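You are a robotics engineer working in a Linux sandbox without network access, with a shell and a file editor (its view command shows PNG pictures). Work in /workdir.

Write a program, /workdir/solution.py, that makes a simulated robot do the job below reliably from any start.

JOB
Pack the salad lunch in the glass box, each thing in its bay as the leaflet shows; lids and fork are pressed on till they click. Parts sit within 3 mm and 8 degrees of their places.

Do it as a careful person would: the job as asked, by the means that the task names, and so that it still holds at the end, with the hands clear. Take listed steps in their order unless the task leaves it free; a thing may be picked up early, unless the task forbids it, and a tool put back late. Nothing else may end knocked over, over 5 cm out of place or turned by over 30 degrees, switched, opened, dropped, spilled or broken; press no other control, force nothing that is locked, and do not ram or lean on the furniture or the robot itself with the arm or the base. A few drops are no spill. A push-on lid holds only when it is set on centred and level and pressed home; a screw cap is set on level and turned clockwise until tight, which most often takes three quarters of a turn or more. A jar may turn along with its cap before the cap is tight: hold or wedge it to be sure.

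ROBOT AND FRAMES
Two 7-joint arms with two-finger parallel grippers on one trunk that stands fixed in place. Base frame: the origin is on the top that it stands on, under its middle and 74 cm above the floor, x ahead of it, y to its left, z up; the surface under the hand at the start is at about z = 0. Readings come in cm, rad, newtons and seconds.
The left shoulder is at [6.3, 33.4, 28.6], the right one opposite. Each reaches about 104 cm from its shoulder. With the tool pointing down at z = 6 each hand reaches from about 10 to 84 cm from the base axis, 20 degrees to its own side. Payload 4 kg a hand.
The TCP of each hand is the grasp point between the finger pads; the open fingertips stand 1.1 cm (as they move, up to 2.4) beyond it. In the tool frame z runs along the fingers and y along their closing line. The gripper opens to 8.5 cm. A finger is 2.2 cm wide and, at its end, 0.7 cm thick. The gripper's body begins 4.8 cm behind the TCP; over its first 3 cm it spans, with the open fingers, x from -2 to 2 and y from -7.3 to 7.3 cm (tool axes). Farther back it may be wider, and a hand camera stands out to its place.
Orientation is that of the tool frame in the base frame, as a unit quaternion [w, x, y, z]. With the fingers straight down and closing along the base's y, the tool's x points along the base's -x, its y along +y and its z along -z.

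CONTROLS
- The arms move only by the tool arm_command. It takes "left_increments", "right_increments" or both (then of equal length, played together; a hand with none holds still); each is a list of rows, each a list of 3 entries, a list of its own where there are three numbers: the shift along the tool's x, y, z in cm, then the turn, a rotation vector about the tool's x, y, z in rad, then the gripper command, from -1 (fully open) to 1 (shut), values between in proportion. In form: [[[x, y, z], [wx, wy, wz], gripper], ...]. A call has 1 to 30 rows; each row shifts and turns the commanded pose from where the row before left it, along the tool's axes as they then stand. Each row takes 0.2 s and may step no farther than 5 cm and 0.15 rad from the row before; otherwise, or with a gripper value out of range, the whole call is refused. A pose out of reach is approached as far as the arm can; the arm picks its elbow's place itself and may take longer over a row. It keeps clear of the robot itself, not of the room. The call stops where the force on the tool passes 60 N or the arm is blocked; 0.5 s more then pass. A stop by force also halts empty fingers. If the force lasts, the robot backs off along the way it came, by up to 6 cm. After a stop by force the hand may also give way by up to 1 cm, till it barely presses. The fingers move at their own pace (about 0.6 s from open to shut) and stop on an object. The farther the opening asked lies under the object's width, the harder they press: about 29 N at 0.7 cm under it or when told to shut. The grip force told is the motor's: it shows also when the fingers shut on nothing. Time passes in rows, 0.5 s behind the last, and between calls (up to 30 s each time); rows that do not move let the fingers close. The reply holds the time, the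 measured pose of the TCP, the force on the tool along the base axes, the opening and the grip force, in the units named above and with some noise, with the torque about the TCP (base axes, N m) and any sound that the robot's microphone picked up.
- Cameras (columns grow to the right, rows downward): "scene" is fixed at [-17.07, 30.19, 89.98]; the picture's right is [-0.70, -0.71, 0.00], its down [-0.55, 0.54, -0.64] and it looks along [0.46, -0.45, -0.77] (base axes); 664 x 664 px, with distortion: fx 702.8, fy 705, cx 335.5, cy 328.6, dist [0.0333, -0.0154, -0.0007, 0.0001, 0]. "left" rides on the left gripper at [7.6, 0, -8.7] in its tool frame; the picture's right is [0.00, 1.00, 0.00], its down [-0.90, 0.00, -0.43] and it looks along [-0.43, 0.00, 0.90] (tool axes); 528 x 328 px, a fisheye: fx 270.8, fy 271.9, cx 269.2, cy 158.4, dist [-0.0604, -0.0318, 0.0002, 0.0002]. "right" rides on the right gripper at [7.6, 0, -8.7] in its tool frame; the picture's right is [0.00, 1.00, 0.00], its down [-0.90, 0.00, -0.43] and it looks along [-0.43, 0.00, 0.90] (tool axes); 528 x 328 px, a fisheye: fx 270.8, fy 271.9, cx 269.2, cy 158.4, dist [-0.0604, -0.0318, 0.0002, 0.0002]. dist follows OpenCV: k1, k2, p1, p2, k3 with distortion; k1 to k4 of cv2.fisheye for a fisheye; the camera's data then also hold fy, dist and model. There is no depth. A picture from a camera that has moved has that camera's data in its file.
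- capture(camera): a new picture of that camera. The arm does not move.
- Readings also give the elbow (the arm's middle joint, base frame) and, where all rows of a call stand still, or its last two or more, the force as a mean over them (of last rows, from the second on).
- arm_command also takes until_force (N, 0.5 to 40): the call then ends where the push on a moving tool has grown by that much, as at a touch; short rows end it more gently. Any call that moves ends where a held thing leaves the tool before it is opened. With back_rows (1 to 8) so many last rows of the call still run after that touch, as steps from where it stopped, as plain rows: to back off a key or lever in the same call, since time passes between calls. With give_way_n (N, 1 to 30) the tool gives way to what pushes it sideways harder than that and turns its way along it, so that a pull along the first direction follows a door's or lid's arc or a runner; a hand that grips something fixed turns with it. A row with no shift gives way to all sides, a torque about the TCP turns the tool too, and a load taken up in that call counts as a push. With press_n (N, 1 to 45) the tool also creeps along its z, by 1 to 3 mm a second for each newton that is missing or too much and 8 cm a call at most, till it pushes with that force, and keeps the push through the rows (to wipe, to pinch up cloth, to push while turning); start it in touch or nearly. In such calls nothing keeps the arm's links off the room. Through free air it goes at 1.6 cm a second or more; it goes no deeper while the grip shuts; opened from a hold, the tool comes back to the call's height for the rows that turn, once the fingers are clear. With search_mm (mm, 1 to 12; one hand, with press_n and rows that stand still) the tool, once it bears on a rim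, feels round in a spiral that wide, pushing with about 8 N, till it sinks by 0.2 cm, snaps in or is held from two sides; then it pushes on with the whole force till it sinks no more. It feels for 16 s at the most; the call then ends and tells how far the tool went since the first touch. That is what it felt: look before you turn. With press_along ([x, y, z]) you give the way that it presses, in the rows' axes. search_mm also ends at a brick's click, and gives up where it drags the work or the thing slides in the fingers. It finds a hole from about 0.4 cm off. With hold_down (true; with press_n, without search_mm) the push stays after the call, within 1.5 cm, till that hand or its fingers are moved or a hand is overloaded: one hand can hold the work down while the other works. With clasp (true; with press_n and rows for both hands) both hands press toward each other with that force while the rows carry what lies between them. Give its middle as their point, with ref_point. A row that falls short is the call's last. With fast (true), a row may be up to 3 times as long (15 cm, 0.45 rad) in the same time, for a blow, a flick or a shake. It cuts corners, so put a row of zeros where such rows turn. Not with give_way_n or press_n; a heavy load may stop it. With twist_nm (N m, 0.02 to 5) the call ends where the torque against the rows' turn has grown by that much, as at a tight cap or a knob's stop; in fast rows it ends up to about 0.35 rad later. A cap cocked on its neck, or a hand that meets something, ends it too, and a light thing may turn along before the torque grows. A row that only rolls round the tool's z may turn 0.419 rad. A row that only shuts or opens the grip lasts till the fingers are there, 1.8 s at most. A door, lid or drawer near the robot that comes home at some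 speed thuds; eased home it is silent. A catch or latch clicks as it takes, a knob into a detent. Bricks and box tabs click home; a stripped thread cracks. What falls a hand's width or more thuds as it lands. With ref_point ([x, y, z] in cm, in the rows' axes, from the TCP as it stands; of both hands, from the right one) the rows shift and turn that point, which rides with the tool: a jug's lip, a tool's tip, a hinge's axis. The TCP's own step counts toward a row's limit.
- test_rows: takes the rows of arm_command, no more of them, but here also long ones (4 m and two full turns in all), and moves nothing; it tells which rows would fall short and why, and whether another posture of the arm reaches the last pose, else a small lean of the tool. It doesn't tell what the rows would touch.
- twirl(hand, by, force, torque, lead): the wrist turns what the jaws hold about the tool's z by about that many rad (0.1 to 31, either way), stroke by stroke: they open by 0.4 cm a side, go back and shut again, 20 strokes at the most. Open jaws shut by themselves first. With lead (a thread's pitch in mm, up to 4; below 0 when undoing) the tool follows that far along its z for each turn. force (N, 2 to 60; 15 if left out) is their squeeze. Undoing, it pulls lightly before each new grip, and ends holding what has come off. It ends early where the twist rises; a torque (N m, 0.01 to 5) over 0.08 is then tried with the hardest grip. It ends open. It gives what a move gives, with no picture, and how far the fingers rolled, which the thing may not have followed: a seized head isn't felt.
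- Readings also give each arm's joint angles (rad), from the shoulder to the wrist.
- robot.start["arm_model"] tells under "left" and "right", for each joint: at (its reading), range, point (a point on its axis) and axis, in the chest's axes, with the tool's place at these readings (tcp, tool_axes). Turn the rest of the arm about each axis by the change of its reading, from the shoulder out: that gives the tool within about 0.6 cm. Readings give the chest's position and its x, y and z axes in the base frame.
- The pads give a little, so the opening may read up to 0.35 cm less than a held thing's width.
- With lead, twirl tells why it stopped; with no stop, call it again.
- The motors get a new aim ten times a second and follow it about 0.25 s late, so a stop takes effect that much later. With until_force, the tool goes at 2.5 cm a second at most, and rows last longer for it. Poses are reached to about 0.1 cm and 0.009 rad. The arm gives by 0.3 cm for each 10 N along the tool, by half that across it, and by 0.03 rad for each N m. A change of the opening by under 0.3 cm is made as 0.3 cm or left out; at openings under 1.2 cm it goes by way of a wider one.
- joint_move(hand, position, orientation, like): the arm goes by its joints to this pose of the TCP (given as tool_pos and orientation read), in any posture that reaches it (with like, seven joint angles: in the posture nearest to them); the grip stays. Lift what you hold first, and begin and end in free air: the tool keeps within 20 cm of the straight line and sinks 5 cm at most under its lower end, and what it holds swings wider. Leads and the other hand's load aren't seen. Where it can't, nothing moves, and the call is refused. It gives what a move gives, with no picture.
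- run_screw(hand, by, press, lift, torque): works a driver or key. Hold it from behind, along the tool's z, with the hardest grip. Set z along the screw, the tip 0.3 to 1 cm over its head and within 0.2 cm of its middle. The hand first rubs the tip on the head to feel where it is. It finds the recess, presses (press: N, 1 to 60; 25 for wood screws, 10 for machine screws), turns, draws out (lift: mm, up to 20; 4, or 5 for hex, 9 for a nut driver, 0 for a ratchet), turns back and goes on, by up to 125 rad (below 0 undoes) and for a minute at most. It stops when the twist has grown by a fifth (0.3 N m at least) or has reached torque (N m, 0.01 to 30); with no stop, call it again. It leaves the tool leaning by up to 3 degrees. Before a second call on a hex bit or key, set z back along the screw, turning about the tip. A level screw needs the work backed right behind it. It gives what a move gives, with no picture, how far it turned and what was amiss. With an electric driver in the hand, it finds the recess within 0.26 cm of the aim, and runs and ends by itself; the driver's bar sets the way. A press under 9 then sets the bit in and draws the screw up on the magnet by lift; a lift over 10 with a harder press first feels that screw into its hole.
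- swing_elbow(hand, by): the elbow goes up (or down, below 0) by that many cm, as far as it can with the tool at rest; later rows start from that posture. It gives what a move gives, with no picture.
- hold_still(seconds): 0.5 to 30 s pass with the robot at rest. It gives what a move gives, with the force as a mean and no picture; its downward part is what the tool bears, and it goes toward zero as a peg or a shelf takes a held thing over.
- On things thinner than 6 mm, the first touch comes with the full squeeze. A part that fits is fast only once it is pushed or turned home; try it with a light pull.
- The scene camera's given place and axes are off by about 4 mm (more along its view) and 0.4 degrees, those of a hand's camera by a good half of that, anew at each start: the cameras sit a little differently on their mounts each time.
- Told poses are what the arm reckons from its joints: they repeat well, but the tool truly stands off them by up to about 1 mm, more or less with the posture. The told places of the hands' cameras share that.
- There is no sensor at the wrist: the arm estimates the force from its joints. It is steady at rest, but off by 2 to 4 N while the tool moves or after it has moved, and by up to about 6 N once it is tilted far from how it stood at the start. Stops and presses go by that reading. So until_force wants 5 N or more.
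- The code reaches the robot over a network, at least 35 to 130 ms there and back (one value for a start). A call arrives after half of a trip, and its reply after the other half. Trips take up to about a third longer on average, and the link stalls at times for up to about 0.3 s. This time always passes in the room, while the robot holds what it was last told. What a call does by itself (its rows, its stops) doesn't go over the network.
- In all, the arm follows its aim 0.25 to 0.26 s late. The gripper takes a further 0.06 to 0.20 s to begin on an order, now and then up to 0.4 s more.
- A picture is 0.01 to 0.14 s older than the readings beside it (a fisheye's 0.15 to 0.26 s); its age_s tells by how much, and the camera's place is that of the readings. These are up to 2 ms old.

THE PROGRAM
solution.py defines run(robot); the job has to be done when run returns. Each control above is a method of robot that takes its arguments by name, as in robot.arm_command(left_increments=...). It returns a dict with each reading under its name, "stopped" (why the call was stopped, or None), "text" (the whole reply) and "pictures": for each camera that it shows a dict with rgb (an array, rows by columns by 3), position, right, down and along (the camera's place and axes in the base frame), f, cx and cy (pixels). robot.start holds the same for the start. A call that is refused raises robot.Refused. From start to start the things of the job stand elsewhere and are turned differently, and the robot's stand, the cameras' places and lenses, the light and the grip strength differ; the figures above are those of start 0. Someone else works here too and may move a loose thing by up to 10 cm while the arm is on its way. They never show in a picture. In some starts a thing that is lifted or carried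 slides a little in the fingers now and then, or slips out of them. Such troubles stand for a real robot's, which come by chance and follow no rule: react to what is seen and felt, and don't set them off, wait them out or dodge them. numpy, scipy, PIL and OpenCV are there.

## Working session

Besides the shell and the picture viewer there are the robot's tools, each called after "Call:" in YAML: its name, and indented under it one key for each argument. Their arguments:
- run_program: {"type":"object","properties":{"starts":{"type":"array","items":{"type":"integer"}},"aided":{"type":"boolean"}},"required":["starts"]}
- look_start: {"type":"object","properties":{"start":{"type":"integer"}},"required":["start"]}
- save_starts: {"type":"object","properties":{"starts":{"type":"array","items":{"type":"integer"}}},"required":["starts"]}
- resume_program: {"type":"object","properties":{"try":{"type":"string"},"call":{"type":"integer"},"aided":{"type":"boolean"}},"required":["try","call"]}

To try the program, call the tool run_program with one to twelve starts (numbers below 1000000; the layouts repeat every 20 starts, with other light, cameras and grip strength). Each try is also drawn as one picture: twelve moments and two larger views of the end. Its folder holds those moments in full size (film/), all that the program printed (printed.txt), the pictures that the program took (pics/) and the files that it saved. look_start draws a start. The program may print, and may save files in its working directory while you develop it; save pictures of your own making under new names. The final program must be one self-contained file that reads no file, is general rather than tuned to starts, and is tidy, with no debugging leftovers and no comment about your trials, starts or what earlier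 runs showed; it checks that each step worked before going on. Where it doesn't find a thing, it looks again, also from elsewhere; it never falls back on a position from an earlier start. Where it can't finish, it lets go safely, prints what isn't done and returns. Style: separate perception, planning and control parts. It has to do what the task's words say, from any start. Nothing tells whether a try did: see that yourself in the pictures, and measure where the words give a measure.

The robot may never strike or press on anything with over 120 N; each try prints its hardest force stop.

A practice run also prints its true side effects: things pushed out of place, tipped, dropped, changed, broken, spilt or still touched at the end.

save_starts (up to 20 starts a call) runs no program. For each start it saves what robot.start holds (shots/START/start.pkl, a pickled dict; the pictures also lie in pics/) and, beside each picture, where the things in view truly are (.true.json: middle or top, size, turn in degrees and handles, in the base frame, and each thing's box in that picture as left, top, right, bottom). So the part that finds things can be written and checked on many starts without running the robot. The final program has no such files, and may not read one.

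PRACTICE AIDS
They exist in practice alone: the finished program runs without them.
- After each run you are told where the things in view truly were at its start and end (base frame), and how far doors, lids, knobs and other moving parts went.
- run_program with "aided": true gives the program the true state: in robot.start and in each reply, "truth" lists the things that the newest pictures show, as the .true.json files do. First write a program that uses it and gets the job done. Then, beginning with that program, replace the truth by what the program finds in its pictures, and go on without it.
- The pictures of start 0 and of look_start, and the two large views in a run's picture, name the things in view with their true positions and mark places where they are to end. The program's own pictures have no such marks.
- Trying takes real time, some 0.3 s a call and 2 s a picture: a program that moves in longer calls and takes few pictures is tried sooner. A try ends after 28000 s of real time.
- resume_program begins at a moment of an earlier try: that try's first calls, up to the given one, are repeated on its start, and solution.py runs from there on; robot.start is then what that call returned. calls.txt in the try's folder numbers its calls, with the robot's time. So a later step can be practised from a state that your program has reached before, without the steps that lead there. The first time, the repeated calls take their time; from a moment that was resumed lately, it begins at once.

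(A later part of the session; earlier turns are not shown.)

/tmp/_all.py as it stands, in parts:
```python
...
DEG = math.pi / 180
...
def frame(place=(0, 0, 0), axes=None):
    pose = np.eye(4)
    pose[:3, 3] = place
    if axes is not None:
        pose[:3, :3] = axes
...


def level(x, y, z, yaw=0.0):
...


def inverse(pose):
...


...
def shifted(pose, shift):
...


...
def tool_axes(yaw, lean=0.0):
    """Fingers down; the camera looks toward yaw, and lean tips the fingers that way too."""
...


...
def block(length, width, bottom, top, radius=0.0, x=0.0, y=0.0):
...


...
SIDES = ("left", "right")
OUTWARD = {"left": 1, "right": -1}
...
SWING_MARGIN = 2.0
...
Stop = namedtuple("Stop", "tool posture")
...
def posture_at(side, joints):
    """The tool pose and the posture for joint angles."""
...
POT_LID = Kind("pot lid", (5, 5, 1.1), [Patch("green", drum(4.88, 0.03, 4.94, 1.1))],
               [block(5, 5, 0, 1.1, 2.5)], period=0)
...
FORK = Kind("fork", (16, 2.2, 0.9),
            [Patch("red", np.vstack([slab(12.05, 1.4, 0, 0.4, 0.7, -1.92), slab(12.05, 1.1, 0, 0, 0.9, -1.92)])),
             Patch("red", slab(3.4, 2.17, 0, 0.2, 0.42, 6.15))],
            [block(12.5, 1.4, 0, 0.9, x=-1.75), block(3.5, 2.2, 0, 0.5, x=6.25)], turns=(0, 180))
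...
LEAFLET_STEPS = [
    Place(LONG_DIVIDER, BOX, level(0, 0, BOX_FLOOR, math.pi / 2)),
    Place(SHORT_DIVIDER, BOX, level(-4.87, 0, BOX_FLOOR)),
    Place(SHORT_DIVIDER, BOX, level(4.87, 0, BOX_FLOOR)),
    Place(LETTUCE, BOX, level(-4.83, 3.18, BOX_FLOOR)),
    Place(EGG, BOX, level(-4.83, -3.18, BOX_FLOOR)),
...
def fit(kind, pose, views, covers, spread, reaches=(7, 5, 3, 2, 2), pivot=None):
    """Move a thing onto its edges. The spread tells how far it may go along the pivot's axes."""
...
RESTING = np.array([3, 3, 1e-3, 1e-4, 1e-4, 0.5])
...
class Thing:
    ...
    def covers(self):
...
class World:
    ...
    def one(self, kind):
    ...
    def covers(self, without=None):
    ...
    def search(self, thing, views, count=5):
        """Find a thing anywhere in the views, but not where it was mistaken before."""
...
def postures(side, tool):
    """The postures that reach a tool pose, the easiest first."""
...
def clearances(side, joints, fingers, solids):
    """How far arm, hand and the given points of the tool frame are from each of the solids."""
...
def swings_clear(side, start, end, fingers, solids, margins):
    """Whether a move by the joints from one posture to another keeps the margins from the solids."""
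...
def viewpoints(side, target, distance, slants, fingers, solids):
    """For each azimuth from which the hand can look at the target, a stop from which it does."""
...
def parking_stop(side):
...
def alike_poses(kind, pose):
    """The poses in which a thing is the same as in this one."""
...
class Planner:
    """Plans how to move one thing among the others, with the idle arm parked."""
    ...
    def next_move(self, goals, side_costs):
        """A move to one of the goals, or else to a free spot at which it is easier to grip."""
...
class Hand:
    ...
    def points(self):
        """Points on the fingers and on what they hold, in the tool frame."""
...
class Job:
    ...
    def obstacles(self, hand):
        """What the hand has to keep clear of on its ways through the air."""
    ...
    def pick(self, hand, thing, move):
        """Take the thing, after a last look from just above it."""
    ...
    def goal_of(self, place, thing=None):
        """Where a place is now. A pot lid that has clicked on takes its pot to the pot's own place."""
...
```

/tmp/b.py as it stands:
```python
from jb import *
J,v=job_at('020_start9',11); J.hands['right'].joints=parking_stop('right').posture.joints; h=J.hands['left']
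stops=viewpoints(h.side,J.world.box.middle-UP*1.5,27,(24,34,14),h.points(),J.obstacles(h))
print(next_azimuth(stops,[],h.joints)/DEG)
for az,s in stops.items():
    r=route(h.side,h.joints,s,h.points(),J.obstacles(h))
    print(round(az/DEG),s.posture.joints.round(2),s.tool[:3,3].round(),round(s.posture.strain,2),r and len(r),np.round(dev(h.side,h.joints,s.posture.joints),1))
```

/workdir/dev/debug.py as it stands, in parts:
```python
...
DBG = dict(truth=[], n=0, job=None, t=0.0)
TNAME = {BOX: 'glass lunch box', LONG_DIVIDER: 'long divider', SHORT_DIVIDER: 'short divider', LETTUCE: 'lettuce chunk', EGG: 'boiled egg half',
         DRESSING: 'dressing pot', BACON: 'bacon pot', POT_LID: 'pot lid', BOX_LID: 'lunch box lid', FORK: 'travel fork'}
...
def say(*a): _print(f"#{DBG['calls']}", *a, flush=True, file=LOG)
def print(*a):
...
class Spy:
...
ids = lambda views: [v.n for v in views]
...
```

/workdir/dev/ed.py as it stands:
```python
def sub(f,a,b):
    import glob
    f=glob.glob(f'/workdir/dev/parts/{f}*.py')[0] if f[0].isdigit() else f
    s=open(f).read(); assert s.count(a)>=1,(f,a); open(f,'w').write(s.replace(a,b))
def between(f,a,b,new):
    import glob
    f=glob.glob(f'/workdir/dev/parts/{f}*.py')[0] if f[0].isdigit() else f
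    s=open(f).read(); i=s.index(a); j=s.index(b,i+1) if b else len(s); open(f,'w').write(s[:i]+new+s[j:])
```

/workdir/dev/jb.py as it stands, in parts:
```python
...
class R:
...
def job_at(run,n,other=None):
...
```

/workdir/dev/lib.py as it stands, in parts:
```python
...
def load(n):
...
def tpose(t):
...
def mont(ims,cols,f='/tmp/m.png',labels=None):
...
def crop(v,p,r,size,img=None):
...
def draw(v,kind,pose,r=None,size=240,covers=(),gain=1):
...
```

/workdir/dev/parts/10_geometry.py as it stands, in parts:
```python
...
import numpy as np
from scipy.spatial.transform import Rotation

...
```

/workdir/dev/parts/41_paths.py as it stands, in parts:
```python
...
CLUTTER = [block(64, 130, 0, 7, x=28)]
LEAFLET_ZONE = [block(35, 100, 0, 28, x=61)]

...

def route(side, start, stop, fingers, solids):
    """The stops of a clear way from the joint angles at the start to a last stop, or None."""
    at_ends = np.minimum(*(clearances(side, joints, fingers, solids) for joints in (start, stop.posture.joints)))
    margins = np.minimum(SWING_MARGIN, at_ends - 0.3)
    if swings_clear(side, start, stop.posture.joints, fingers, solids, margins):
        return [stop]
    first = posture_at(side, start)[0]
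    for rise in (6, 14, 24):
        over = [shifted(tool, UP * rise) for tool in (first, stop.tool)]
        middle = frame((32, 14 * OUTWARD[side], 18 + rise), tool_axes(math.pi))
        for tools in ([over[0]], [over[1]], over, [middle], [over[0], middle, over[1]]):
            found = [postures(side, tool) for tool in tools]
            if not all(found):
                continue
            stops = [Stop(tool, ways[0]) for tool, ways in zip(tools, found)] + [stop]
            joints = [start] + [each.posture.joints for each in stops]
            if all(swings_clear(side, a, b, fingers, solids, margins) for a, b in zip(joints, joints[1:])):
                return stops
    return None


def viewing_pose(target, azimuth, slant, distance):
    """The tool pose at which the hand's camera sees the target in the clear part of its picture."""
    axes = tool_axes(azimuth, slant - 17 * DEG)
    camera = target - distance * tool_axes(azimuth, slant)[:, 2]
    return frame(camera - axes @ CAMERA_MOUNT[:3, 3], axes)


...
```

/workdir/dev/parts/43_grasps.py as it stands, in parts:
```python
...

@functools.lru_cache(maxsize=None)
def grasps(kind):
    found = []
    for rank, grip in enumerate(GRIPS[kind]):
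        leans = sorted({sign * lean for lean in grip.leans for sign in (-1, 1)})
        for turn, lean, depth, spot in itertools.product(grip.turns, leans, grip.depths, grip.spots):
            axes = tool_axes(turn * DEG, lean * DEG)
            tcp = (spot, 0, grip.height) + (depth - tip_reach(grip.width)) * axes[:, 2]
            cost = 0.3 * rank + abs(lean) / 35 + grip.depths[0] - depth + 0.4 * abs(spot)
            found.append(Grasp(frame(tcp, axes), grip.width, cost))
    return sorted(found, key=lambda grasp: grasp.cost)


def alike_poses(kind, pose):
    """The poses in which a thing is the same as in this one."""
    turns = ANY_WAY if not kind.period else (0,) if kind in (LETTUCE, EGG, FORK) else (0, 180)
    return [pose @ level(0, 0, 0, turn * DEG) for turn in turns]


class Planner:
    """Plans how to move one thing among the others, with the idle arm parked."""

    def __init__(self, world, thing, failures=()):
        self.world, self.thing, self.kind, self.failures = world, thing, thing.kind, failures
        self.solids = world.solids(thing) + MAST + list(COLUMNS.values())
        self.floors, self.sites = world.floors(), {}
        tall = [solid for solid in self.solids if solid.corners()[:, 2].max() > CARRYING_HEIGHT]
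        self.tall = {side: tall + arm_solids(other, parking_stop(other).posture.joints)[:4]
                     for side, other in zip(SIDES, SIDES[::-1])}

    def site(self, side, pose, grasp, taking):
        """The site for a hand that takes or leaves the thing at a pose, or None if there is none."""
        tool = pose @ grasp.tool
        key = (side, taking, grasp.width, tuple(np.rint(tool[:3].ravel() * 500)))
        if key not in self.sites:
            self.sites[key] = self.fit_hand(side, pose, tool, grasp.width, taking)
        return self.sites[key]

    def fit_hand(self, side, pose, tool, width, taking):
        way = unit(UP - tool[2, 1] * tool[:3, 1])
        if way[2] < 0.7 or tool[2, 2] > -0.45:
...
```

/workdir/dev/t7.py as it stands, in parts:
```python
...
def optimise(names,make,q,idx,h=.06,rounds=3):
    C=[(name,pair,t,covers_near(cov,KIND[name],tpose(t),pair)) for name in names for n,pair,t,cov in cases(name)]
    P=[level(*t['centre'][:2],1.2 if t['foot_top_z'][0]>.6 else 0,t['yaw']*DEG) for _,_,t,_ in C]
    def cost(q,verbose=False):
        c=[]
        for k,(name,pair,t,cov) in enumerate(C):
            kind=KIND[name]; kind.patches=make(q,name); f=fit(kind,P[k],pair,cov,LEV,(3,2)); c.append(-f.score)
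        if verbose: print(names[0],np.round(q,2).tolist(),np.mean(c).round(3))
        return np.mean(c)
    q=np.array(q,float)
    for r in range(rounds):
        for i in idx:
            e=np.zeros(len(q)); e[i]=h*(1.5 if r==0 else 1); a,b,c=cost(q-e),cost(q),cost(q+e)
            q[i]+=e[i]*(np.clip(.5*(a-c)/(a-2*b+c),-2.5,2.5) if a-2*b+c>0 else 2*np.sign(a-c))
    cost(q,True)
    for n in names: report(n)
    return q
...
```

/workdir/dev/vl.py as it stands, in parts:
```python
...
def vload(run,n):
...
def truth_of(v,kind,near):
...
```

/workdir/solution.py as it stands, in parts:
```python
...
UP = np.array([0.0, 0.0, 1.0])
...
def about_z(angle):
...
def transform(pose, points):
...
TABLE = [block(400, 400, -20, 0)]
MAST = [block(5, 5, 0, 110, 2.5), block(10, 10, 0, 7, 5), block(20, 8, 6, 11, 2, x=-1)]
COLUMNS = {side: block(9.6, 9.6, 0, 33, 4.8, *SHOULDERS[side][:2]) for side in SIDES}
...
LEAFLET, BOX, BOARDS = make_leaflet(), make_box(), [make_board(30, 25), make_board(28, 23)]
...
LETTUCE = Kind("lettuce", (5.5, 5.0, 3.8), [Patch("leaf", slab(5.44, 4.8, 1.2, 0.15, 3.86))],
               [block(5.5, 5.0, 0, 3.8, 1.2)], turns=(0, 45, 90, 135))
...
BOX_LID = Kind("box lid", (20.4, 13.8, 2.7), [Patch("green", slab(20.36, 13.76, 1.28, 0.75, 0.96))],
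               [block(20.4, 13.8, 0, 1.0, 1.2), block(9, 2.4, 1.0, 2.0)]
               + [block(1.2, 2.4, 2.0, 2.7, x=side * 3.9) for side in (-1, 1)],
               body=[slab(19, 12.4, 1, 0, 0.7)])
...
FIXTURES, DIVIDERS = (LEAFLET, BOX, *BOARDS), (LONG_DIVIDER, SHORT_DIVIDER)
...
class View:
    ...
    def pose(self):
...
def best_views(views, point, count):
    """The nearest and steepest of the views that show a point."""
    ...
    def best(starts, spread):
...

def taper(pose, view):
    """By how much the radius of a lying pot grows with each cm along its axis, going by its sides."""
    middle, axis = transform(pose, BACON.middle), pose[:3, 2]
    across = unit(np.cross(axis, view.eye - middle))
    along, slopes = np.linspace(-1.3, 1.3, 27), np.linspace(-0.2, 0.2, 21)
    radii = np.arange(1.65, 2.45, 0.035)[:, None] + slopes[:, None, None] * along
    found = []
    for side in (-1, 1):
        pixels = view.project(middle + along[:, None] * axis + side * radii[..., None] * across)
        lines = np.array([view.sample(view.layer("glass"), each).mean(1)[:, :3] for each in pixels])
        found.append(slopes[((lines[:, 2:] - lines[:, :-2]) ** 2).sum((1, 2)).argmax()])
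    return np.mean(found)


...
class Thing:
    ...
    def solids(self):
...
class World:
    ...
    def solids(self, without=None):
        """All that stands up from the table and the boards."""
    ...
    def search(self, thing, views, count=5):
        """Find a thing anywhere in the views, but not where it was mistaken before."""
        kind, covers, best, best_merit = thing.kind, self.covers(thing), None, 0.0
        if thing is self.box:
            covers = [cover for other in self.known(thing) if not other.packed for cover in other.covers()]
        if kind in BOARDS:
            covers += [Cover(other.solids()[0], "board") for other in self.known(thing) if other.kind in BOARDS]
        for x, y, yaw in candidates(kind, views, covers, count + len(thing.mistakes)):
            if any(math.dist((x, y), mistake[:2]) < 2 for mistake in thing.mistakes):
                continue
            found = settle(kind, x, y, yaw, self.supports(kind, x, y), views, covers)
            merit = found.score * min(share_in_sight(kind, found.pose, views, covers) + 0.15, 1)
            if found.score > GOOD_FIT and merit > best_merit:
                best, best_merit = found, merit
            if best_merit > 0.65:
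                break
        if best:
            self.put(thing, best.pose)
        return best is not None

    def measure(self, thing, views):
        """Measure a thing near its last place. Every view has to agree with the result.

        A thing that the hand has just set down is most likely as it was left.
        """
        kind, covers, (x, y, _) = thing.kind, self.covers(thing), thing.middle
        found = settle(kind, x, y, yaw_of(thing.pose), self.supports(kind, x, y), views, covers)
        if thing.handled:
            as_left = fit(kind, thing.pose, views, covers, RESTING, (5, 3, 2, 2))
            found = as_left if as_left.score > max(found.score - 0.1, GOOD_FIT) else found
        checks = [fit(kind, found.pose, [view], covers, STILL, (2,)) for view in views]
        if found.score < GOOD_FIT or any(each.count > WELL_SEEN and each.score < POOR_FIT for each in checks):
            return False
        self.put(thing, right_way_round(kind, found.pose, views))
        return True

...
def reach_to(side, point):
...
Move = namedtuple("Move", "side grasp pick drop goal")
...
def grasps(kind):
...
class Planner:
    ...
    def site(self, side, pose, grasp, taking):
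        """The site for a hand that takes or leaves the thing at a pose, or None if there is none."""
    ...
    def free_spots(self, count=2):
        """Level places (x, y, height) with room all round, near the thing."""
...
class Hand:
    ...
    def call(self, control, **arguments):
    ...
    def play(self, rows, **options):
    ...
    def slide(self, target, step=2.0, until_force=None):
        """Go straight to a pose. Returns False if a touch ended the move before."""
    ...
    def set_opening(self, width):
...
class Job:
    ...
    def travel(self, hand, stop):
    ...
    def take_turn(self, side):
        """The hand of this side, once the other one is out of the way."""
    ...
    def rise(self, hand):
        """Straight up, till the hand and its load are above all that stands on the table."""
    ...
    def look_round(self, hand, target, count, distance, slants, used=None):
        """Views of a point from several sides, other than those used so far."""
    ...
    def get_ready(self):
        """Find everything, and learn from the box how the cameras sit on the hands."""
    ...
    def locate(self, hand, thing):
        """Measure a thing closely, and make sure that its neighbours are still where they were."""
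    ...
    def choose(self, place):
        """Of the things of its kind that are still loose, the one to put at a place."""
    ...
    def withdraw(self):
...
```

```bash
cd /workdir/dev; echo $PYTHONPATH; cat > r.sh <<'E'
#!/bin/bash
cd /workdir/dev; PYTHONPATH=/workdir/dev:$PYTHONPATH OMP_NUM_THREADS=1 python3 "$@"
E
chmod +x r.sh; ./r.sh /tmp/b.py
```

```text
-140.0
-180 [ 0.94  0.58 -0.    1.47 -0.11  1.17 -0.89] [32. -8. 19.] 0.0 1 [24.6  0. ]
-160 [ 0.92  0.54 -0.    1.54 -0.13  1.1  -1.21] [32. -7. 19.] 0.0 1 [24.1  0. ]
-140 [ 0.91  0.5   0.    1.62 -0.14  1.02 -1.54] [32. -7. 19.] 0.0 1 [23.7  0. ]
-120 [ 0.93  0.46  0.    1.69 -0.14  0.95 -1.89] [31. -6. 19.] 0.0 1 [23.5  0. ]
-100 [ 0.95  0.42 -0.    1.75 -0.11  0.89 -2.28] [30. -6. 19.] 0.0 1 [23.4  0. ]
-80 [ 1.5   0.48  0.73  1.79 -0.48  0.93 -2.32] [29. -6. 19.] 0.35 1 [22.7  0. ]
-60 [ 0.28  0.66 -1.21  1.81  0.76  1.07  2.44] [29. -6. 19.] 0.7 1 [23.   0.3]
-40 [ 0.59  0.48 -0.73  1.79  0.48  0.93  2.32] [28. -7. 19.] 0.35 1 [24.2  0. ]
-20 [ 1.14  0.42 -0.    1.75  0.11  0.89  2.29] [28. -7. 19.] 0.0 1 [24.8  0. ]
0 [1.16 0.46 0.   1.69 0.14 0.95 1.9 ] [27. -8. 19.] 0.0 1 [25.3  0. ]
20 [ 1.18  0.5  -0.    1.62  0.14  1.02  1.54] [28. -9. 19.] 0.0 1 [25.7  0. ]
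40 [ 1.17  0.54 -0.    1.54  0.13  1.1   1.21] [ 28. -10.  19.] 0.0 1 [26.1  0. ]
60 [ 1.15  0.58 -0.    1.47  0.11  1.17  0.9 ] [ 29. -10.  19.] 0.0 1 [26.4  0. ]
80 [1.12 0.61 0.   1.41 0.08 1.22 0.59] [ 29. -11.  19.] 0.0 1 [26.5  0. ]
100 [ 1.08  0.64 -0.    1.37  0.04  1.25  0.3 ] [ 30. -11.  19.] 0.0 1 [26.4  0. ]
120 [1.05 0.64 0.   1.36 0.   1.27 0.  ] [ 31. -10.  19.] 0.0 1 [26.2  0. ]
140 [ 1.01  0.64  0.    1.37 -0.04  1.25 -0.29] [ 32. -10.  19.] 0.0 1 [25.7  0. ]
160 [ 0.97  0.61  0.    1.41 -0.08  1.22 -0.59] [32. -9. 19.] 0.0 1 [25.2  0. ]
```

```bash
cd /workdir/dev; cat > /tmp/e.py <<'E'
from ed import *
sub('10','from scipy.spatial.transform import Rotation','from scipy.sparse.csgraph import dijkstra\nfrom scipy.spatial.distance import cdist\nfrom scipy.spatial.transform import Rotation')
sub('41','LEAFLET_ZONE = [block(35, 100, 0, 28, x=61)]','''LEAFLET_ZONE = [block(30, 100, 0, top, x=x) for top, x in ((10, 56), (19, 61), (28, 66))]
DETOURS = np.array([(0, 0, 6), (0, 0, 14), (0, 0, 24), (-8, 0, 6), (8, 0, 6)])
JOINT_WEIGHTS = np.array([1, 1.5, 0.7, 1, 0.5, 0.5, 0.25])''')
between('41','def route(','def viewing_pose','''@functools.lru_cache(maxsize=None)
def hubs(side):
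    """Postures with the fingers down, spread over the arm's room."""
    spots = ((32, 48), (34, 14), (20, 12), (14, 18), (4, 18), (34, -10))
    tools = [frame((x, y * OUTWARD[side], z), tool_axes(yaw * DEG * OUTWARD[side]))
             for x, y in spots for z in (22, 36) for yaw in (180, 90, -90)]
    return [posture for tool in tools for posture in postures(side, tool)[:1]]


def pieces(side, start, end):
    """The stops of a move by the joints, so many that the tool goes nearly straight between them."""
    middle = (start + end) / 2
    first, halfway, last = (posture_at(side, joints)[0][:3, 3] for joints in (start, middle, end))
    if math.dist(halfway, (first + last) / 2) < 12 and halfway[2] > min(first[2], last[2]) - 3.5:
        return [Stop(*posture_at(side, end))]
    return pieces(side, start, middle) + pieces(side, middle, end)


def route(side, start, stop, fingers, solids):
    """The stops of a clear way from the joint angles at the start to a last stop, or None.

    The shortest way over hubs and poses near its ends is sought, leaving out legs that prove blocked.
    """
    nodes, clear = [start, stop.posture.joints], set()
    margins = np.minimum(SWING_MARGIN, np.min([clearances(side, each, fingers, solids) for each in nodes], 0) - 0.3)
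    if swings_clear(side, *nodes, fingers, solids, margins):
        return pieces(side, *nodes)[:-1] + [stop]
    detours = [posture for tool in (posture_at(side, start)[0], stop.tool) for shift in DETOURS
               for posture in postures(side, shifted(tool, shift))[:3]]
    nodes += [posture.joints for posture in detours + hubs(side)
              if (clearances(side, posture.joints, fingers, solids) > margins).all()]
    lengths = cdist(nodes * JOINT_WEIGHTS, nodes * JOINT_WEIGHTS) + 0.3
    for _ in range(600):
        distances, following = dijkstra(lengths, indices=1, return_predecessors=True)
        if math.isinf(distances[0]):
            break
        legs = [(0, following[0])]
        while legs[-1][1] != 1:
            legs.append((legs[-1][1], following[legs[-1][1]]))
        for a, b in (leg for leg in legs if leg not in clear):
            if not swings_clear(side, nodes[a], nodes[b], fingers, solids, margins):
                lengths[a, b] = lengths[b, a] = math.inf
                break
            clear.add((a, b))
        else:
            return [each for a, b in legs for each in pieces(side, nodes[a], nodes[b])][:-1] + [stop]
    return None


''')
E
./r.sh /tmp/e.py; cat > /tmp/b.py <<'E'
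from jb import *
for s in range(20):
    r=R(); r.start=pickle.load(open(f'/workdir/shots/{s}/start.pkl','rb')); J=Job(r)
    out=[]
    for side in SIDES:
        h=J.hands[side]; obs=J.obstacles(h); st=parking_stop(side); t0=time.time()
        c=clearances(side,h.joints,h.points(),obs)
        out.append(f"{c.min():.1f} r{(lambda r: r and len(r))(route(side,h.joints,st,h.points(),obs))} {time.time()-t0:.1f}s")
    print(s,' | '.join(out),end=' ;; ')
J,v=job_at('020_start14',80)
h=J.hands['right']; J.hands['left'].joints=parking_stop('left').posture.joints
t=[t for t in J.world.things if t.kind is POT_LID and not t.packed]; t=min(t,key=lambda t:t.middle[0]); print(t.middle)
for extra in (0,4,9):
  stops=viewpoints(h.side,t.middle,21.5+extra,(24,34,14),h.points(),J.obstacles(h))
  for az,s in stops.items():
    t0=time.time(); r=route(h.side,h.joints,s,h.points(),J.obstacles(h))
    print(extra,round(az/DEG),r and len(r),f'{time.time()-t0:.1f}s',end=' ; ')
P=Planner(J.world,t); m=P.next_move(alike_poses(POT_LID,J.goal_of(LEAFLET_STEPS[8])),{'left':0,'right':0})
print(m and (m.side,m.pick.tool[:3,3],m.pick.high.posture.joints,m.goal[:3,3]))
r=route('right',h.joints,m.pick.high,h.points(),J.obstacles(h)); print([s.tool[:3,3].round() for s in r])
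E
./r.sh /tmp/b.py
```

```text
0 4.8 r2 0.0s | 3.4 r1 0.0s ;; 1 4.7 r3 0.1s | 3.9 r1 0.0s ;; 2 4.5 r2 0.0s | 5.0 r2 0.0s ;; 3 -0.5 r2 0.1s | 5.4 r2 0.1s ;; 4 6.1 r1 0.0s | -0.3 r2 0.1s ;; 5 5.3 r2 0.0s | 1.9 r2 0.1s ;; 6 5.4 r2 0.0s | 4.7 r1 0.0s ;; 7 3.7 r2 0.0s | 6.1 r1 0.0s ;; 8 3.1 r1 0.0s | 5.0 r2 0.1s ;; 9 4.6 r2 0.0s | 4.8 r1 0.0s ;; 10 3.5 r3 0.1s | 1.4 r2 0.1s ;; 11 6.0 r1 0.0s | 4.9 r2 0.0s ;; 12 1.6 r2 0.1s | 5.2 r2 0.0s ;; 13 -1.1 r2 0.0s | 5.7 r1 0.0s ;; 14 5.7 r2 0.0s | 5.5 r2 0.0s ;; 15 5.1 r1 0.0s | 4.2 r2 0.1s ;; 16 5.4 r2 0.1s | -0.6 r2 0.1s ;; 17 6.2 r1 0.0s | 5.8 r2 0.0s ;; 18 5.5 r2 0.1s | 5.4 r1 0.0s ;; 19 6.0 r1 0.0s | 0.7 r2 0.1s ;; [ -0.507 -22.438   0.55 ]
0 -100 2 0.0s ; 0 -80 3 0.2s ; 0 -60 3 0.2s ; 0 -40 3 0.2s ; 0 -20 3 0.2s ; 4 -140 2 0.0s ; 4 -120 2 0.0s ; 4 -100 2 0.0s ; 4 -80 2 0.0s ; 4 -60 3 0.1s ; 4 -40 3 0.1s ; 4 -20 3 0.1s ; 4 0 3 0.2s ; 4 20 3 0.2s ; 9 -160 2 0.0s ; 9 -140 2 0.0s ; 9 -120 2 0.0s ; 9 -100 2 0.0s ; 9 -80 3 0.1s ; 9 -60 3 0.1s ; 9 -40 3 0.1s ; 9 -20 3 0.1s ; 9 0 3 0.1s ; 9 20 2 0.0s ; 9 40 2 0.0s ; ('left', array([ -0.534, -22.213,   2.513]), array([ 1.182,  0.847, -0.967,  1.523,  0.853,  1.075,  2.256]), array([25.46 ,  7.558,  3.3  ]))
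[array([ 48., -26.,  21.]), array([36.,  6., 17.]), array([ -1., -22.,  13.])]
```

```bash
cd /workdir/dev; cat > /tmp/b.py <<'E'
from vl import *
ims=[]
for ns in ((107,108),(111,112),(123,124)):
    vs=[vload('020_start13',n) for n in ns]; W=vs[0].W; th=W.one(FORK); t=truth_of(vs[0],FORK,th.middle); T=tpose(t); cov=W.covers(th)
    out=[]
    for dx in np.arange(-1.5,1.6,.5):
        f=fit(FORK,T@level(dx,0,0),vs,cov,RESTING); out.append(f"{dx:.1f}>{(inverse(T)@f.pose)[0,3]:.2f}:{f.score:.2f}")
    print(*out)
    ims+= [draw(v,FORK,T,size=420,covers=cov,gain=1.3) for v in vs]
mont(ims,3)
E
./r.sh /tmp/b.py
```

```text
-1.5>-1.18:0.55 -1.0>-0.81:0.58 -0.5>0.05:0.70 0.0>0.05:0.70 0.5>0.05:0.70 1.0>0.89:0.56 1.5>2.07:0.48
-1.5>-1.31:0.66 -1.0>-1.29:0.66 -0.5>0.04:0.71 0.0>0.04:0.71 0.5>0.04:0.71 1.0>0.87:0.56 1.5>1.24:0.55
-1.5>-1.41:0.64 -1.0>-1.20:0.66 -0.5>0.00:0.71 0.0>0.00:0.71 0.5>0.00:0.70 1.0>1.28:0.55 1.5>1.26:0.53
```

View /tmp/m.png

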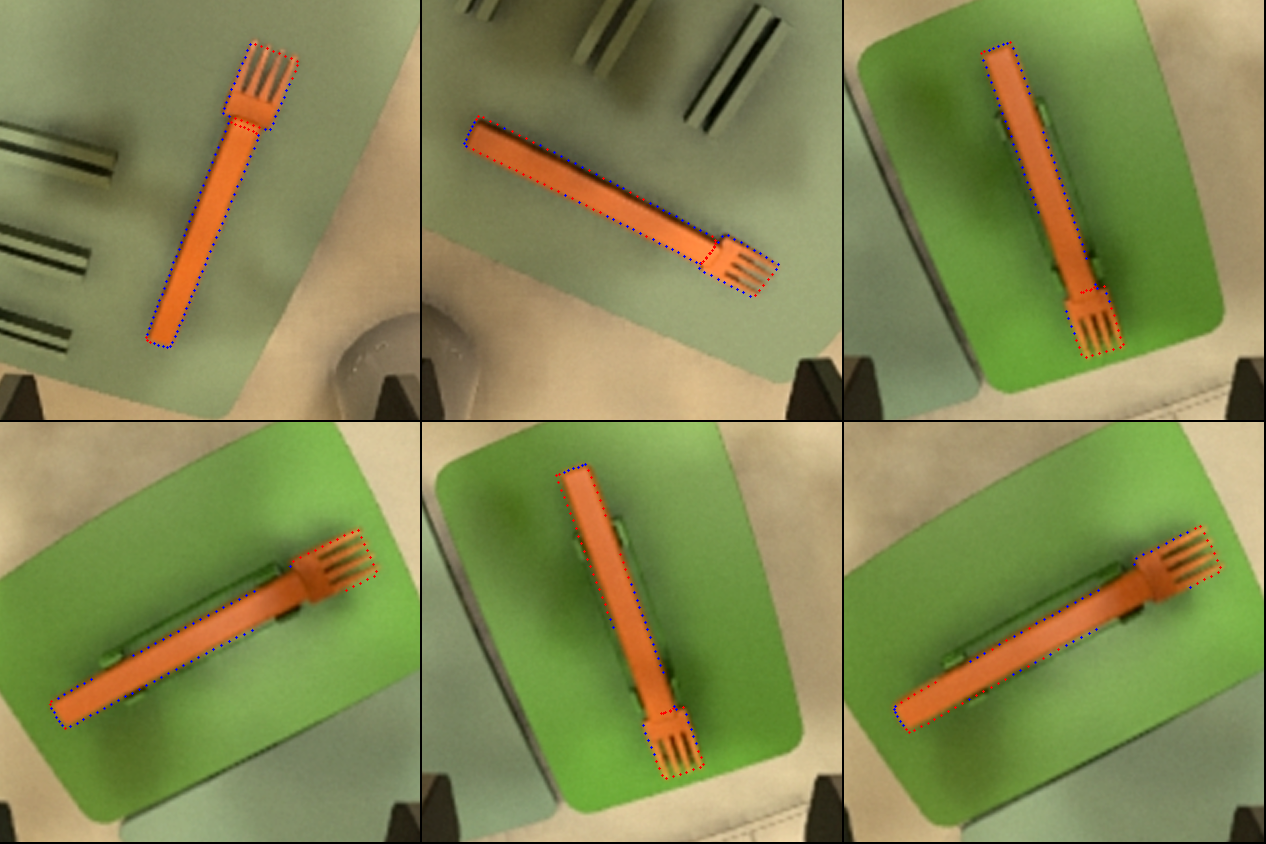

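```bash
cd /workdir/dev; cat mk.sh; cat > /tmp/e.py <<'E'
from ed import *
sub('23','def taper(','''def end_to_end(kind, found, views, covers):
    """The sides of a slender thing hardly tell where it ends, so it is tried at steps along them."""
    if kind.size[0] < 6 * kind.size[1]:
        return found
    starts = [found.pose @ level(shift, 0, 0) for shift in (-1.8, -0.9, 0.9, 1.8)]
    others = [fit(kind, pose, views, covers, RESTING * (1, 1, 1, 1, 1, 0.1)) for pose in starts]
    return max([found] + others, key=lambda each: each.score)


def taper(''')
sub('25','''        checks = [fit(kind, found.pose''','''        found = end_to_end(kind, found, views, covers)
        checks = [fit(kind, found.pose''')
sub('25','''            merit = found.score *''','''            found = end_to_end(kind, found, best_views(views, transform(found.pose, kind.middle), 4), covers)
            merit = found.score *''')
E
./r.sh /tmp/e.py
cat > x2.py <<'E'
# drop experiment: natural drops or deliberate flips, then pictures
def run(robot):
    job = DBG['job'] = Job(Spy(robot)); rng = np.random.default_rng(int(robot.start['left_tool_pos'][0]*100))
    job.get_ready(); w = job.world
    for place in LEAFLET_STEPS:
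        try:
            thing = job.choose(place); kind = thing.kind
            goals = alike_poses(kind, w.box.pose @ level(0,0,7) if place.holder is not BOX else job.goal_of(place))
            side = min(SIDES, key=lambda s: reach_to(s, thing.middle)); hand = job.take_turn(side)
            job.locate(hand, thing)
            P = Planner(w, thing); picks = [(g.cost + s.cost, g, s) for g in grasps(kind)[:300] if (s := P.site(side, thing.pose, g, True))]
            _, g, s = min(picks, key=lambda e: e[0]); p0 = thing.middle
            job.pick(hand, thing, Move(side, g, s, None, None))
            flip = FLIP and kind not in DIVIDERS + (BOX_LID,)
            if flip:
                x, y, z = P.free_spots()[0]; best = None
                for ang in rng.permutation([100, 125, 140]) if kind in (LETTUCE, FORK) else (140, 125, 110):
                    for yaw in rng.permutation(np.arange(0, 360, 20)):
                        tool = frame((x, y, 9), tool_axes(yaw*DEG, ang*DEG*0+88*DEG) @ about_z(rng.choice([0.5,-0.5,1.57,-1.57,0])))
                        tool = frame((x, y, 13), tool_axes(yaw*DEG, min(ang,115)*DEG*rng.choice([1,-1])))
                        ps = postures(side, tool)
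                        if ps and clearances(side, ps[0].joints, hand.points(), TABLE + w.solids(thing) + MAST + list(COLUMNS.values())).min() > .8: best = Stop(tool, ps[0]); break
                    if best: break
                if best:
                    up = shifted(best.tool, UP*10); job.travel(hand, Stop(up, postures(side, up)[0])); hand.slide(best.tool)
                else: say('no flip pose')
                hand.thing = None; hand.set_opening(8.5); hand.slide(shifted(hand.aim, UP*12))
            else:
                f = rng.uniform(.15, 1.0); d = (goals[0][:3, 3] - p0) * (1, 1, 0) * f; n = max(2, int(np.linalg.norm(d) / 4) + 1)
                step = (d / n @ hand.aim[:3, :3]).tolist(); op = float(np.clip(1 - 2 * (g.width + .9) / 8.5, -1, 1))
                hand.play([[step, [0, 0, 0], hand.grip]] * (n - 2) + [[step, [0, 0, 0], op]] * 3); hand.aim = hand.pose; hand.thing = None; hand.set_opening(8.5)
            at = hand.pose[:3, 3].copy(); hand.call(hand.robot.hold_still, seconds=1.5)
            thing.pose = None; thing.packed = True
            ts = []
            for v in job.look_round(hand, at * (1, 1, 0) + UP * 2, 1, 36, (14, 24)):
                ts = [t for t in DBG['truth'] if t['name'] == TNAME[kind]]
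            if not ts: say('LOST', kind.name); continue
            t = min(ts, key=lambda t: math.dist(t['centre'][:2], at[:2])); c = np.array(t['centre'])
            used = []; vs = job.look_round(hand, c, 2, 22, (24, 34, 14), used) + job.look_round(hand, c, 2, 22, (44, 34, 24), used)
            say('DROP', kind.name, 'flip' if flip else 'nat', ids(vs), 'from', p0, 'at', at, t, 'in box', transform(inverse(w.box.pose), c))
            thing.pose = level(c[0], c[1], c[2] - kind.middle[2], t['yaw'] * DEG)
        except Exception as e:
            say('ERR', traceback.format_exc()[-300:]); thing.packed = True
            job.active.thing = None; job.active.set_opening(8.5); job.rise(job.active)
    job.withdraw()
E
(cat parts/[0-9]*.py debug.py; echo 'FLIP=True'; cat x2.py) > ../solution.py
```

```text
#!/bin/bash
cd /workdir/dev; cat parts/[0-9]*.py $1 > ../solution.py; python3 -m py_compile ../solution.py
```

Call:
run_program:
  starts: [2,9,15]
  aided: true

```text
start 2: the program ran to its end; ended at 865 s after 439 calls; force stops 0; side effects: none; picture: runs/021_start2/film.png
truly, at the start (base frame, cm): glass lunch box middle [28.9, 10.5, 3.2], turned -90.0 degrees; long divider middle [33.9, 49.1, 3.6], turned 2.0 degrees; short divider middle [34.1, 43.8, 3.6], turned 2.0 degrees; short divider middle [34.4, 38.5, 3.6], turned 2.0 degrees; lettuce chunk middle [39.4, 27.3, 3.1], turned 83.0 degrees; boiled egg half middle [29.1, 25.9, 2.3], turned -133.0 degrees; dressing pot middle [37.0, -3.7, 2.9], turned 81.0 degrees; bacon pot middle [26.9, -9.2, 2.9], turned -116.0 degrees; pot lid middle [8.4, -16.3, 0.6], turned 154.0 degrees; pot lid middle [28.9, -18.9, 1.8], turned -164.0 degrees; lunch box lid middle [42.9, -26.1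, 2.4], turned 92.0 degrees; travel fork middle [23.8, 43.0, 1.7], turned -86.0 degrees; prep board middle [32.4, 38.5, 1.1], turned -88.0 degrees; lunch leaflet middle [59.0, 13.9, 13.3], turned -93.0 degrees; prep board middle [32.9, -18.0, 0.6], turned -93.0 degrees
truly, at the end (base frame, cm): glass lunch box middle [28.9, 10.5, 3.2], turned -90.0 degrees; long divider middle [30.2, 13.0, 3.8], turned 1.0 degrees; short divider middle [25.7, 11.1, 1.9], turned -83.0 degrees; short divider middle [31.9, 31.2, 1.4], turned -1.0 degrees; lettuce chunk middle [39.5, 27.4, 3.1], turned 81.0 degrees; boiled egg half middle [29.1, 25.9, 2.3], turned -133.0 degrees; dressing pot middle [37.1, -3.6, 2.9], turned 81.0 degrees; bacon pot middle [27.0, -9.0, 2.9], turned -109.0 degrees; pot lid middle [3.8, -13.6, 0.6], turned -31.0 degrees; pot lid middle [28.9, -19.0, 1.8], turned -167.0 degrees; lunch box lid middle [43.1, -26.2, 2.4], turned 91.0 degrees; travel fork middle [23.8, 43.1, 1.7], turned -86.0 degrees; prep board middle [32.4, 38.5, 1.1], turned -88.0 degrees

start 9: the program ran to its end; ended at 892 s after 441 calls; force stops 0; side effects: none; picture: runs/021_start9/film.png
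truly, at the start (base frame, cm): glass lunch box middle [29.4, -8.2, 3.2], turned -171.0 degrees; long divider middle [34.4, 28.8, 3.6], turned -2.0 degrees; short divider middle [34.2, 23.5, 3.6], turned -2.0 degrees; short divider middle [34.1, 18.2, 3.6], turned -2.0 degrees; lettuce chunk middle [44.8, 13.3, 2.7], turned -84.0 degrees; boiled egg half middle [23.1, 7.2, 2.3], turned 73.0 degrees; dressing pot middle [23.6, -21.6, 2.4], turned 123.0 degrees; bacon pot middle [23.1, -33.5, 2.9], turned -90.0 degrees; pot lid middle [19.0, -42.2, 1.6], turned 82.0 degrees; pot lid middle [23.1, -49.6, 1.8], turned -90.0 degrees; lunch box lid middle [39.9, -46.4, 2.6], turned -125.0 degrees; travel fork middle [23.8, 23.5, 1.7], turned -90.0 degrees; lunch leaflet middle [59.4, -2.1, 13.3], turned -91.0 degrees; prep board middle [31.9, -38.0, 0.6], turned -90.0 degrees; prep board middle [32.1, 18.4, 1.1], turned -92.0 degrees
truly, at the end (base frame, cm): glass lunch box middle [29.4, -8.2, 3.2], turned -171.0 degrees; long divider middle [31.8, 2.9, 1.0], turned 1.0 degrees; short divider middle [31.6, 11.3, 1.4], turned -2.0 degrees; lettuce chunk middle [45.2, 12.3, 2.6], turned -98.0 degrees; boiled egg half middle [23.0, 7.1, 2.3], turned 73.0 degrees; dressing pot middle [23.8, -19.7, 1.7], turned 125.0 degrees; bacon pot middle [22.1, -34.3, 2.9], turned -93.0 degrees; pot lid middle [19.0, -42.2, 1.6], turned 81.0 degrees; pot lid middle [23.6, -49.0, 1.8], turned -91.0 degrees; lunch box lid middle [38.4, -40.5, 2.6], turned -126.0 degrees; travel fork middle [16.2, 24.9, 1.2], turned 137.0 degrees; prep board middle [31.9, -38.0, 0.6], turned -90.0 degrees

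start 15: the program ran to its end; ended at 776 s after 409 calls; force stops 0; side effects: none; picture: runs/021_start15/film.png
truly, at the start (base frame, cm): glass lunch box middle [29.0, 11.1, 3.2], turned -98.0 degrees; long divider middle [34.4, 49.4, 3.6], turned -3.0 degrees; short divider middle [34.1, 44.1, 3.6], turned -3.0 degrees; short divider middle [33.8, 38.8, 3.6], turned -3.0 degrees; lettuce chunk middle [30.3, 28.6, 3.1], turned -114.0 degrees; boiled egg half middle [22.8, 31.7, 2.3], turned -105.0 degrees; dressing pot middle [23.1, -6.0, 2.9], turned -90.0 degrees; bacon pot middle [23.1, -13.5, 2.9], turned -90.0 degrees; pot lid middle [15.3, -21.8, 0.6], turned -124.0 degrees; pot lid middle [25.0, -29.7, 1.8], turned -135.0 degrees; lunch box lid middle [36.7, -18.0, 2.6], turned -90.0 degrees; travel fork middle [23.7, 44.3, 1.7], turned -91.0 degrees; prep board middle [31.9, -18.0, 0.6], turned -90.0 degrees; lunch leaflet middle [57.7, 17.6, 13.3], turned -85.0 degrees; prep board middle [31.8, 39.0, 1.1], turned -93.0 degrees
truly, at the end (base frame, cm): glass lunch box middle [29.0, 11.1, 3.2], turned -98.0 degrees; long divider middle [32.2, 34.7, 1.8], turned 1.0 degrees; short divider middle [33.8, 40.9, 2.0], turned -2.0 degrees; short divider middle [37.8, 28.2, 1.4], turned 0.0 degrees; lettuce chunk middle [38.6, 3.0, 1.9], turned -98.0 degrees; boiled egg half middle [22.1, 31.1, 2.3], turned -100.0 degrees; dressing pot middle [23.0, -6.1, 2.9], turned -90.0 degrees; bacon pot middle [23.1, -13.4, 2.9], turned -89.0 degrees; pot lid middle [15.3, -21.8, 0.6], turned -124.0 degrees; pot lid middle [23.8, -34.4, 1.3], turned -122.0 degrees; lunch box lid middle [32.5, -3.1, 5.9], turned -91.0 degrees; travel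 fork middle [23.7, 44.3, 1.7], turned -91.0 degrees; prep board middle [31.8, 39.0, 1.1], turned -93.0 degrees
```

```bash
cd /workdir/runs; for s in 2 9 15; do echo == $s; grep -E "DROP|ERR|LOST|no flip|Error|left the tool" 021_start$s/log.txt | sed -e "s/'name': '[a-z ]*', //; s/'size': [^]]*], //; s/'foot_top_z'//" | cut -c1-210; done
```

```text
== 2
#95 DROP long divider nat [21, 22, 23, 24] from [33.99 49.11  3.6 ] at [28.51  7.14 15.43] {'centre': [30.1, 13.0, 3.8], 'yaw': 1.0, 'tilt': 90, : [0.3, 7.2]} in box [-2.52  1.15  3.8 ]
#130 DROP short divider nat [29, 30, 31, 32] from [34.4  38.52  3.6 ] at [31.48 26.13 15.36] {'centre': [31.9, 31.2, 1.4], 'yaw': -1.0, 'tilt': 90, : [1.2, 1.5]} in box [-20.72   2.97   1.4 ]
#165 DROP short divider nat [37, 38, 39, 40] from [34.17 43.83  3.6 ] at [29.49  9.44 15.37] {'centre': [25.7, 11.1, 1.9], 'yaw': -83.0, 'tilt': 116, : [0.7, 3.1]} in box [-0.63 -3.25  1.9 ]
#182 no flip pose
#200 DROP lettuce flip [45, 46, 47, 48] from [39.52 27.32  3.1 ] at [39.48 27.35 26.51] {'centre': [39.5, 27.4, 3.1], 'yaw': 81.0, 'tilt': 0, : [1.2, 5.0]} in box [-16.91  10.53   3.1 ]
#217 no flip pose
#235 DROP egg flip [53, 54, 55, 56] from [29.12 25.88  2.3 ] at [29.3  26.1  26.06] {'centre': [29.1, 25.9, 2.3], 'yaw': -133.0, 'tilt': 0, : [1.2, 3.4]} in box [-15.4    0.15   2.3 ]
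#254 no flip pose
#272 DROP dressing pot flip [61, 62, 63, 64] from [37.13 -3.74  2.9 ] at [37.13 -3.76 26.51] {'centre': [37.1, -3.6, 2.9], 'yaw': 81.0, 'tilt': 0, : [1.2, 4.6]} in box [14.05  8.13  2.9 ]
#289 no flip pose
#307 DROP bacon pot flip [69, 70, 71, 72] from [26.9  -9.19  2.9 ] at [26.86 -9.2  26.47] {'centre': [27.0, -9.0, 2.9], 'yaw': -109.0, 'tilt': 0, : [1.2, 4.6]} in box [19.51 -2.05  2.9 ]
#324 no flip pose
#342 DROP pot lid flip [77, 78, 79, 80] from [ 28.97 -18.95   1.75] at [ 29.   -18.95  25.31] {'centre': [28.9, -19.0, 1.8], 'yaw': -167.0, 'tilt': 0, : [1.2, 2.3]} in box [29.52 -0.23  1.8 ]
#360 no flip pose
#381 DROP pot lid flip [85, 86, 87, 88] from [  8.46 -16.35   0.55] at [  8.64 -15.81  25.46] {'centre': [3.8, -13.6, 0.6], 'yaw': -31.0, 'tilt': 180, : [0.0, 1.1]} in box [ 23.93 -25.29   0.6 ]
#399   ! arm_command stopped in row 3 (right hand): the held thing left the tool; the commanded pose is now the measured one
#399 ERR time() - t0
<run_path>.Trouble: the arm stopped: stopped in row 3 (right hand): the held thing left the tool; the commanded pose is now the measured one
#419 no flip pose
#437 DROP fork flip [96, 97, 98, 99] from [23.79 42.99  1.65] at [23.56 44.41 25.87] {'centre': [23.8, 43.1, 1.7], 'yaw': -86.0, 'tilt': 0, : [1.2, 2.1]} in box [-32.61  -4.86   1.7 ]
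== 9
#124 DROP long divider nat [29, 30, 31, 32] from [34.45 28.74  3.6 ] at [30.26 -1.81 15.38] {'centre': [31.8, 2.9, 1.1], 'yaw': -1.0, 'tilt': 103, : [-0.1, 2.2]} in box [ -4.19 -10.65   1.1 ]
#160 DROP short divider nat [37, 38, 39, 40] from [34.12 18.12  3.6 ] at [34.19 -8.14 15.39] {'centre': [38.0, 2.5, 1.3], 'yaw': -5.0, 'tilt': 78, : [0.3, 2.4]} in box [-10.24  -9.26   1.3 ]
#195 DROP short divider nat [45, 46, 47, 48] from [34.27 23.41  3.6 ] at [29.83  8.56 15.35] {'centre': [31.6, 11.3, 1.4], 'yaw': -2.0, 'tilt': 90, : [1.2, 1.5]} in box [ -5.35 -18.97   1.4 ]
#218 ERR eback (most recent call last):
IndexError: list index out of range
#236 no flip pose
#254 DROP egg flip [58, 59, 60, 61] from [23.07  7.1   2.3 ] at [23.04  7.11 26.38] {'centre': [23.0, 7.1, 2.3], 'yaw': 73.0, 'tilt': 0, : [1.2, 3.4]} in box [  3.79 -16.2    2.3 ]
#280 no flip pose
#298 DROP dressing pot flip [68, 69, 70, 71] from [ 23.64 -21.53   2.29] at [ 23.49 -20.73  26.99] {'centre': [23.8, -19.7, 1.7], 'yaw': 125.0, 'tilt': 0, : [0.0, 3.4]} in box [ 7.49 10.52  1.7 ]
#315 no flip pose
#333 DROP bacon pot flip [76, 77, 78, 79] from [ 23.2  -33.44   2.9 ] at [ 23.45 -33.6   26.54] {'centre': [22.1, -34.3, 2.9], 'yaw': -93.0, 'tilt': 0, : [1.2, 4.6]} in box [11.56 24.65  2.9 ]
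#346 ERR Traceback (most recent call last):
ValueError: min() iterable argument is empty
#364 no flip pose
#382 DROP pot lid flip [88, 89, 90, 91] from [ 23.17 -49.59   1.75] at [ 23.26 -49.68  25.53] {'centre': [23.6, -49.0, 1.8], 'yaw': -91.0, 'tilt': 0, : [1.2, 2.3]} in box [12.49 39.4   1.8 ]
#417 DROP box lid nat [96, 97, 98, 99] from [ 39.98 -46.38   2.55] at [ 36.95 -35.42  14.65] {'centre': [38.4, -40.5, 2.6], 'yaw': -126.0, 'tilt': 0, : [1.2, 3.9]} in box [-3.51 33.43  2.6 ]
#438 ERR sition=stop.tool[:3, 3].tolist(),
== 15
#93 DROP long divider nat [21, 22, 23, 24] from [34.37 49.37  3.6 ] at [31.43 28.56 15.36] {'centre': [32.2, 34.7, 1.8], 'yaw': 1.0, 'tilt': 90, : [1.2, 2.3]} in box [-24.07  -0.19   1.8 ]
#128 DROP short divider nat [29, 30, 31, 32] from [33.8  38.79  3.6 ] at [30.56 21.18 15.34] {'centre': [37.5, 28.1, 3.3], 'yaw': 4.0, 'tilt': 90, : [1.2, 5.3]} in box [-18.31   6.01   3.3 ]
#146   ! arm_command stopped in row 4 (left hand): the held thing left the tool; the commanded pose is now the measured one
#163 DROP short divider nat [37, 38, 39, 40] from [34.09 44.05  3.6 ] at [32.04 31.2  15.41] {'centre': [37.5, 28.1, 3.3], 'yaw': 4.0, 'tilt': 90, : [1.2, 5.3]} in box [-18.31   6.01   3.3 ]
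#183 ERR sition=stop.tool[:3, 3].tolist(),
#201 no flip pose
#219 DROP egg flip [48, 49, 50, 51] from [22.79 31.71  2.3 ] at [23.27 31.54 26.29] {'centre': [22.1, 31.1, 2.3], 'yaw': -100.0, 'tilt': 0, : [1.2, 3.4]} in box [-18.93  -9.51   2.3 ]
#238 no flip pose
#256 DROP dressing pot flip [56, 57, 58, 59] from [23.03 -6.15  2.9 ] at [23.   -6.21 26.44] {'centre': [23.0, -6.1, 2.9], 'yaw': -90.0, 'tilt': 0, : [1.2, 4.6]} in box [17.61 -3.46  2.9 ]
#273 no flip pose
#291 DROP bacon pot flip [64, 65, 66, 67] from [ 23.01 -13.62   2.9 ] at [ 23.1  -13.44  26.52] {'centre': [23.1, -13.4, 2.9], 'yaw': -89.0, 'tilt': 0, : [1.2, 4.6]} in box [24.82 -2.29  2.9 ]
#298 ERR Traceback (most recent call last):
ValueError: min() iterable argument is empty
#316 no flip pose
#334 DROP pot lid flip [74, 75, 76, 77] from [ 24.9  -29.79   1.75] at [ 25.23 -30.01  25.43] {'centre': [23.8, -34.4, 1.3], 'yaw': -122.0, 'tilt': 19, : [-0.3, 2.9]} in box [45.49  1.48  1.3 ]
#370 DROP box lid nat [82, 83, 84, 85] from [ 36.52 -18.12   2.55] at [29.75  8.02 14.68] {'centre': [32.5, -3.1, 5.9], 'yaw': -91.0, 'tilt': 21, : [0.8, 11.0]} in box [13.25  5.5   5.9 ]
#389 no flip pose
#407 DROP fork flip [90, 91, 92, 93] from [23.66 44.27  1.65] at [23.64 45.66 25.88] {'centre': [23.7, 44.3, 1.7], 'yaw': -91.0, 'tilt': 0, : [1.2, 2.1]} in box [-32.35 -10.16   1.7 ]
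```

```bash
cd /workdir/dev; cat > dr.py <<'E'
from vl import *
import re,ast
def drops(pat):
    out=[]
    for f in sorted(glob.glob(f'/workdir/runs/{pat}/log.txt')):
        run=f.split('/')[-2]
        for l in open(f):
            m=re.search(r"DROP .*? (\[[\d, ]*\]) from .*? (\{.*\})",l)
            if m: out.append((run,ast.literal_eval(m[1]),ast.literal_eval(m[2])))
    return out
E
cat > /tmp/b.py <<'E'
from dr import *
ims=[];lab=[]
for run,ns,t in drops('021*'):
    if t['tilt']>5:
        for n in (ns[0],ns[2]):
            v=vload(run,n); g=150/np.median(v.rgb[100:250,150:400]); ims.append(crop(v,t['centre'],100 if 'div' in t['name'] or 'box' in t['name'] else 50,210)*g); lab.append(f"{run[9:]}:{n} t{t['tilt']}")
mont(ims,6,labels=lab)
E
./r.sh /tmp/b.py
```

```text
(no output)
```

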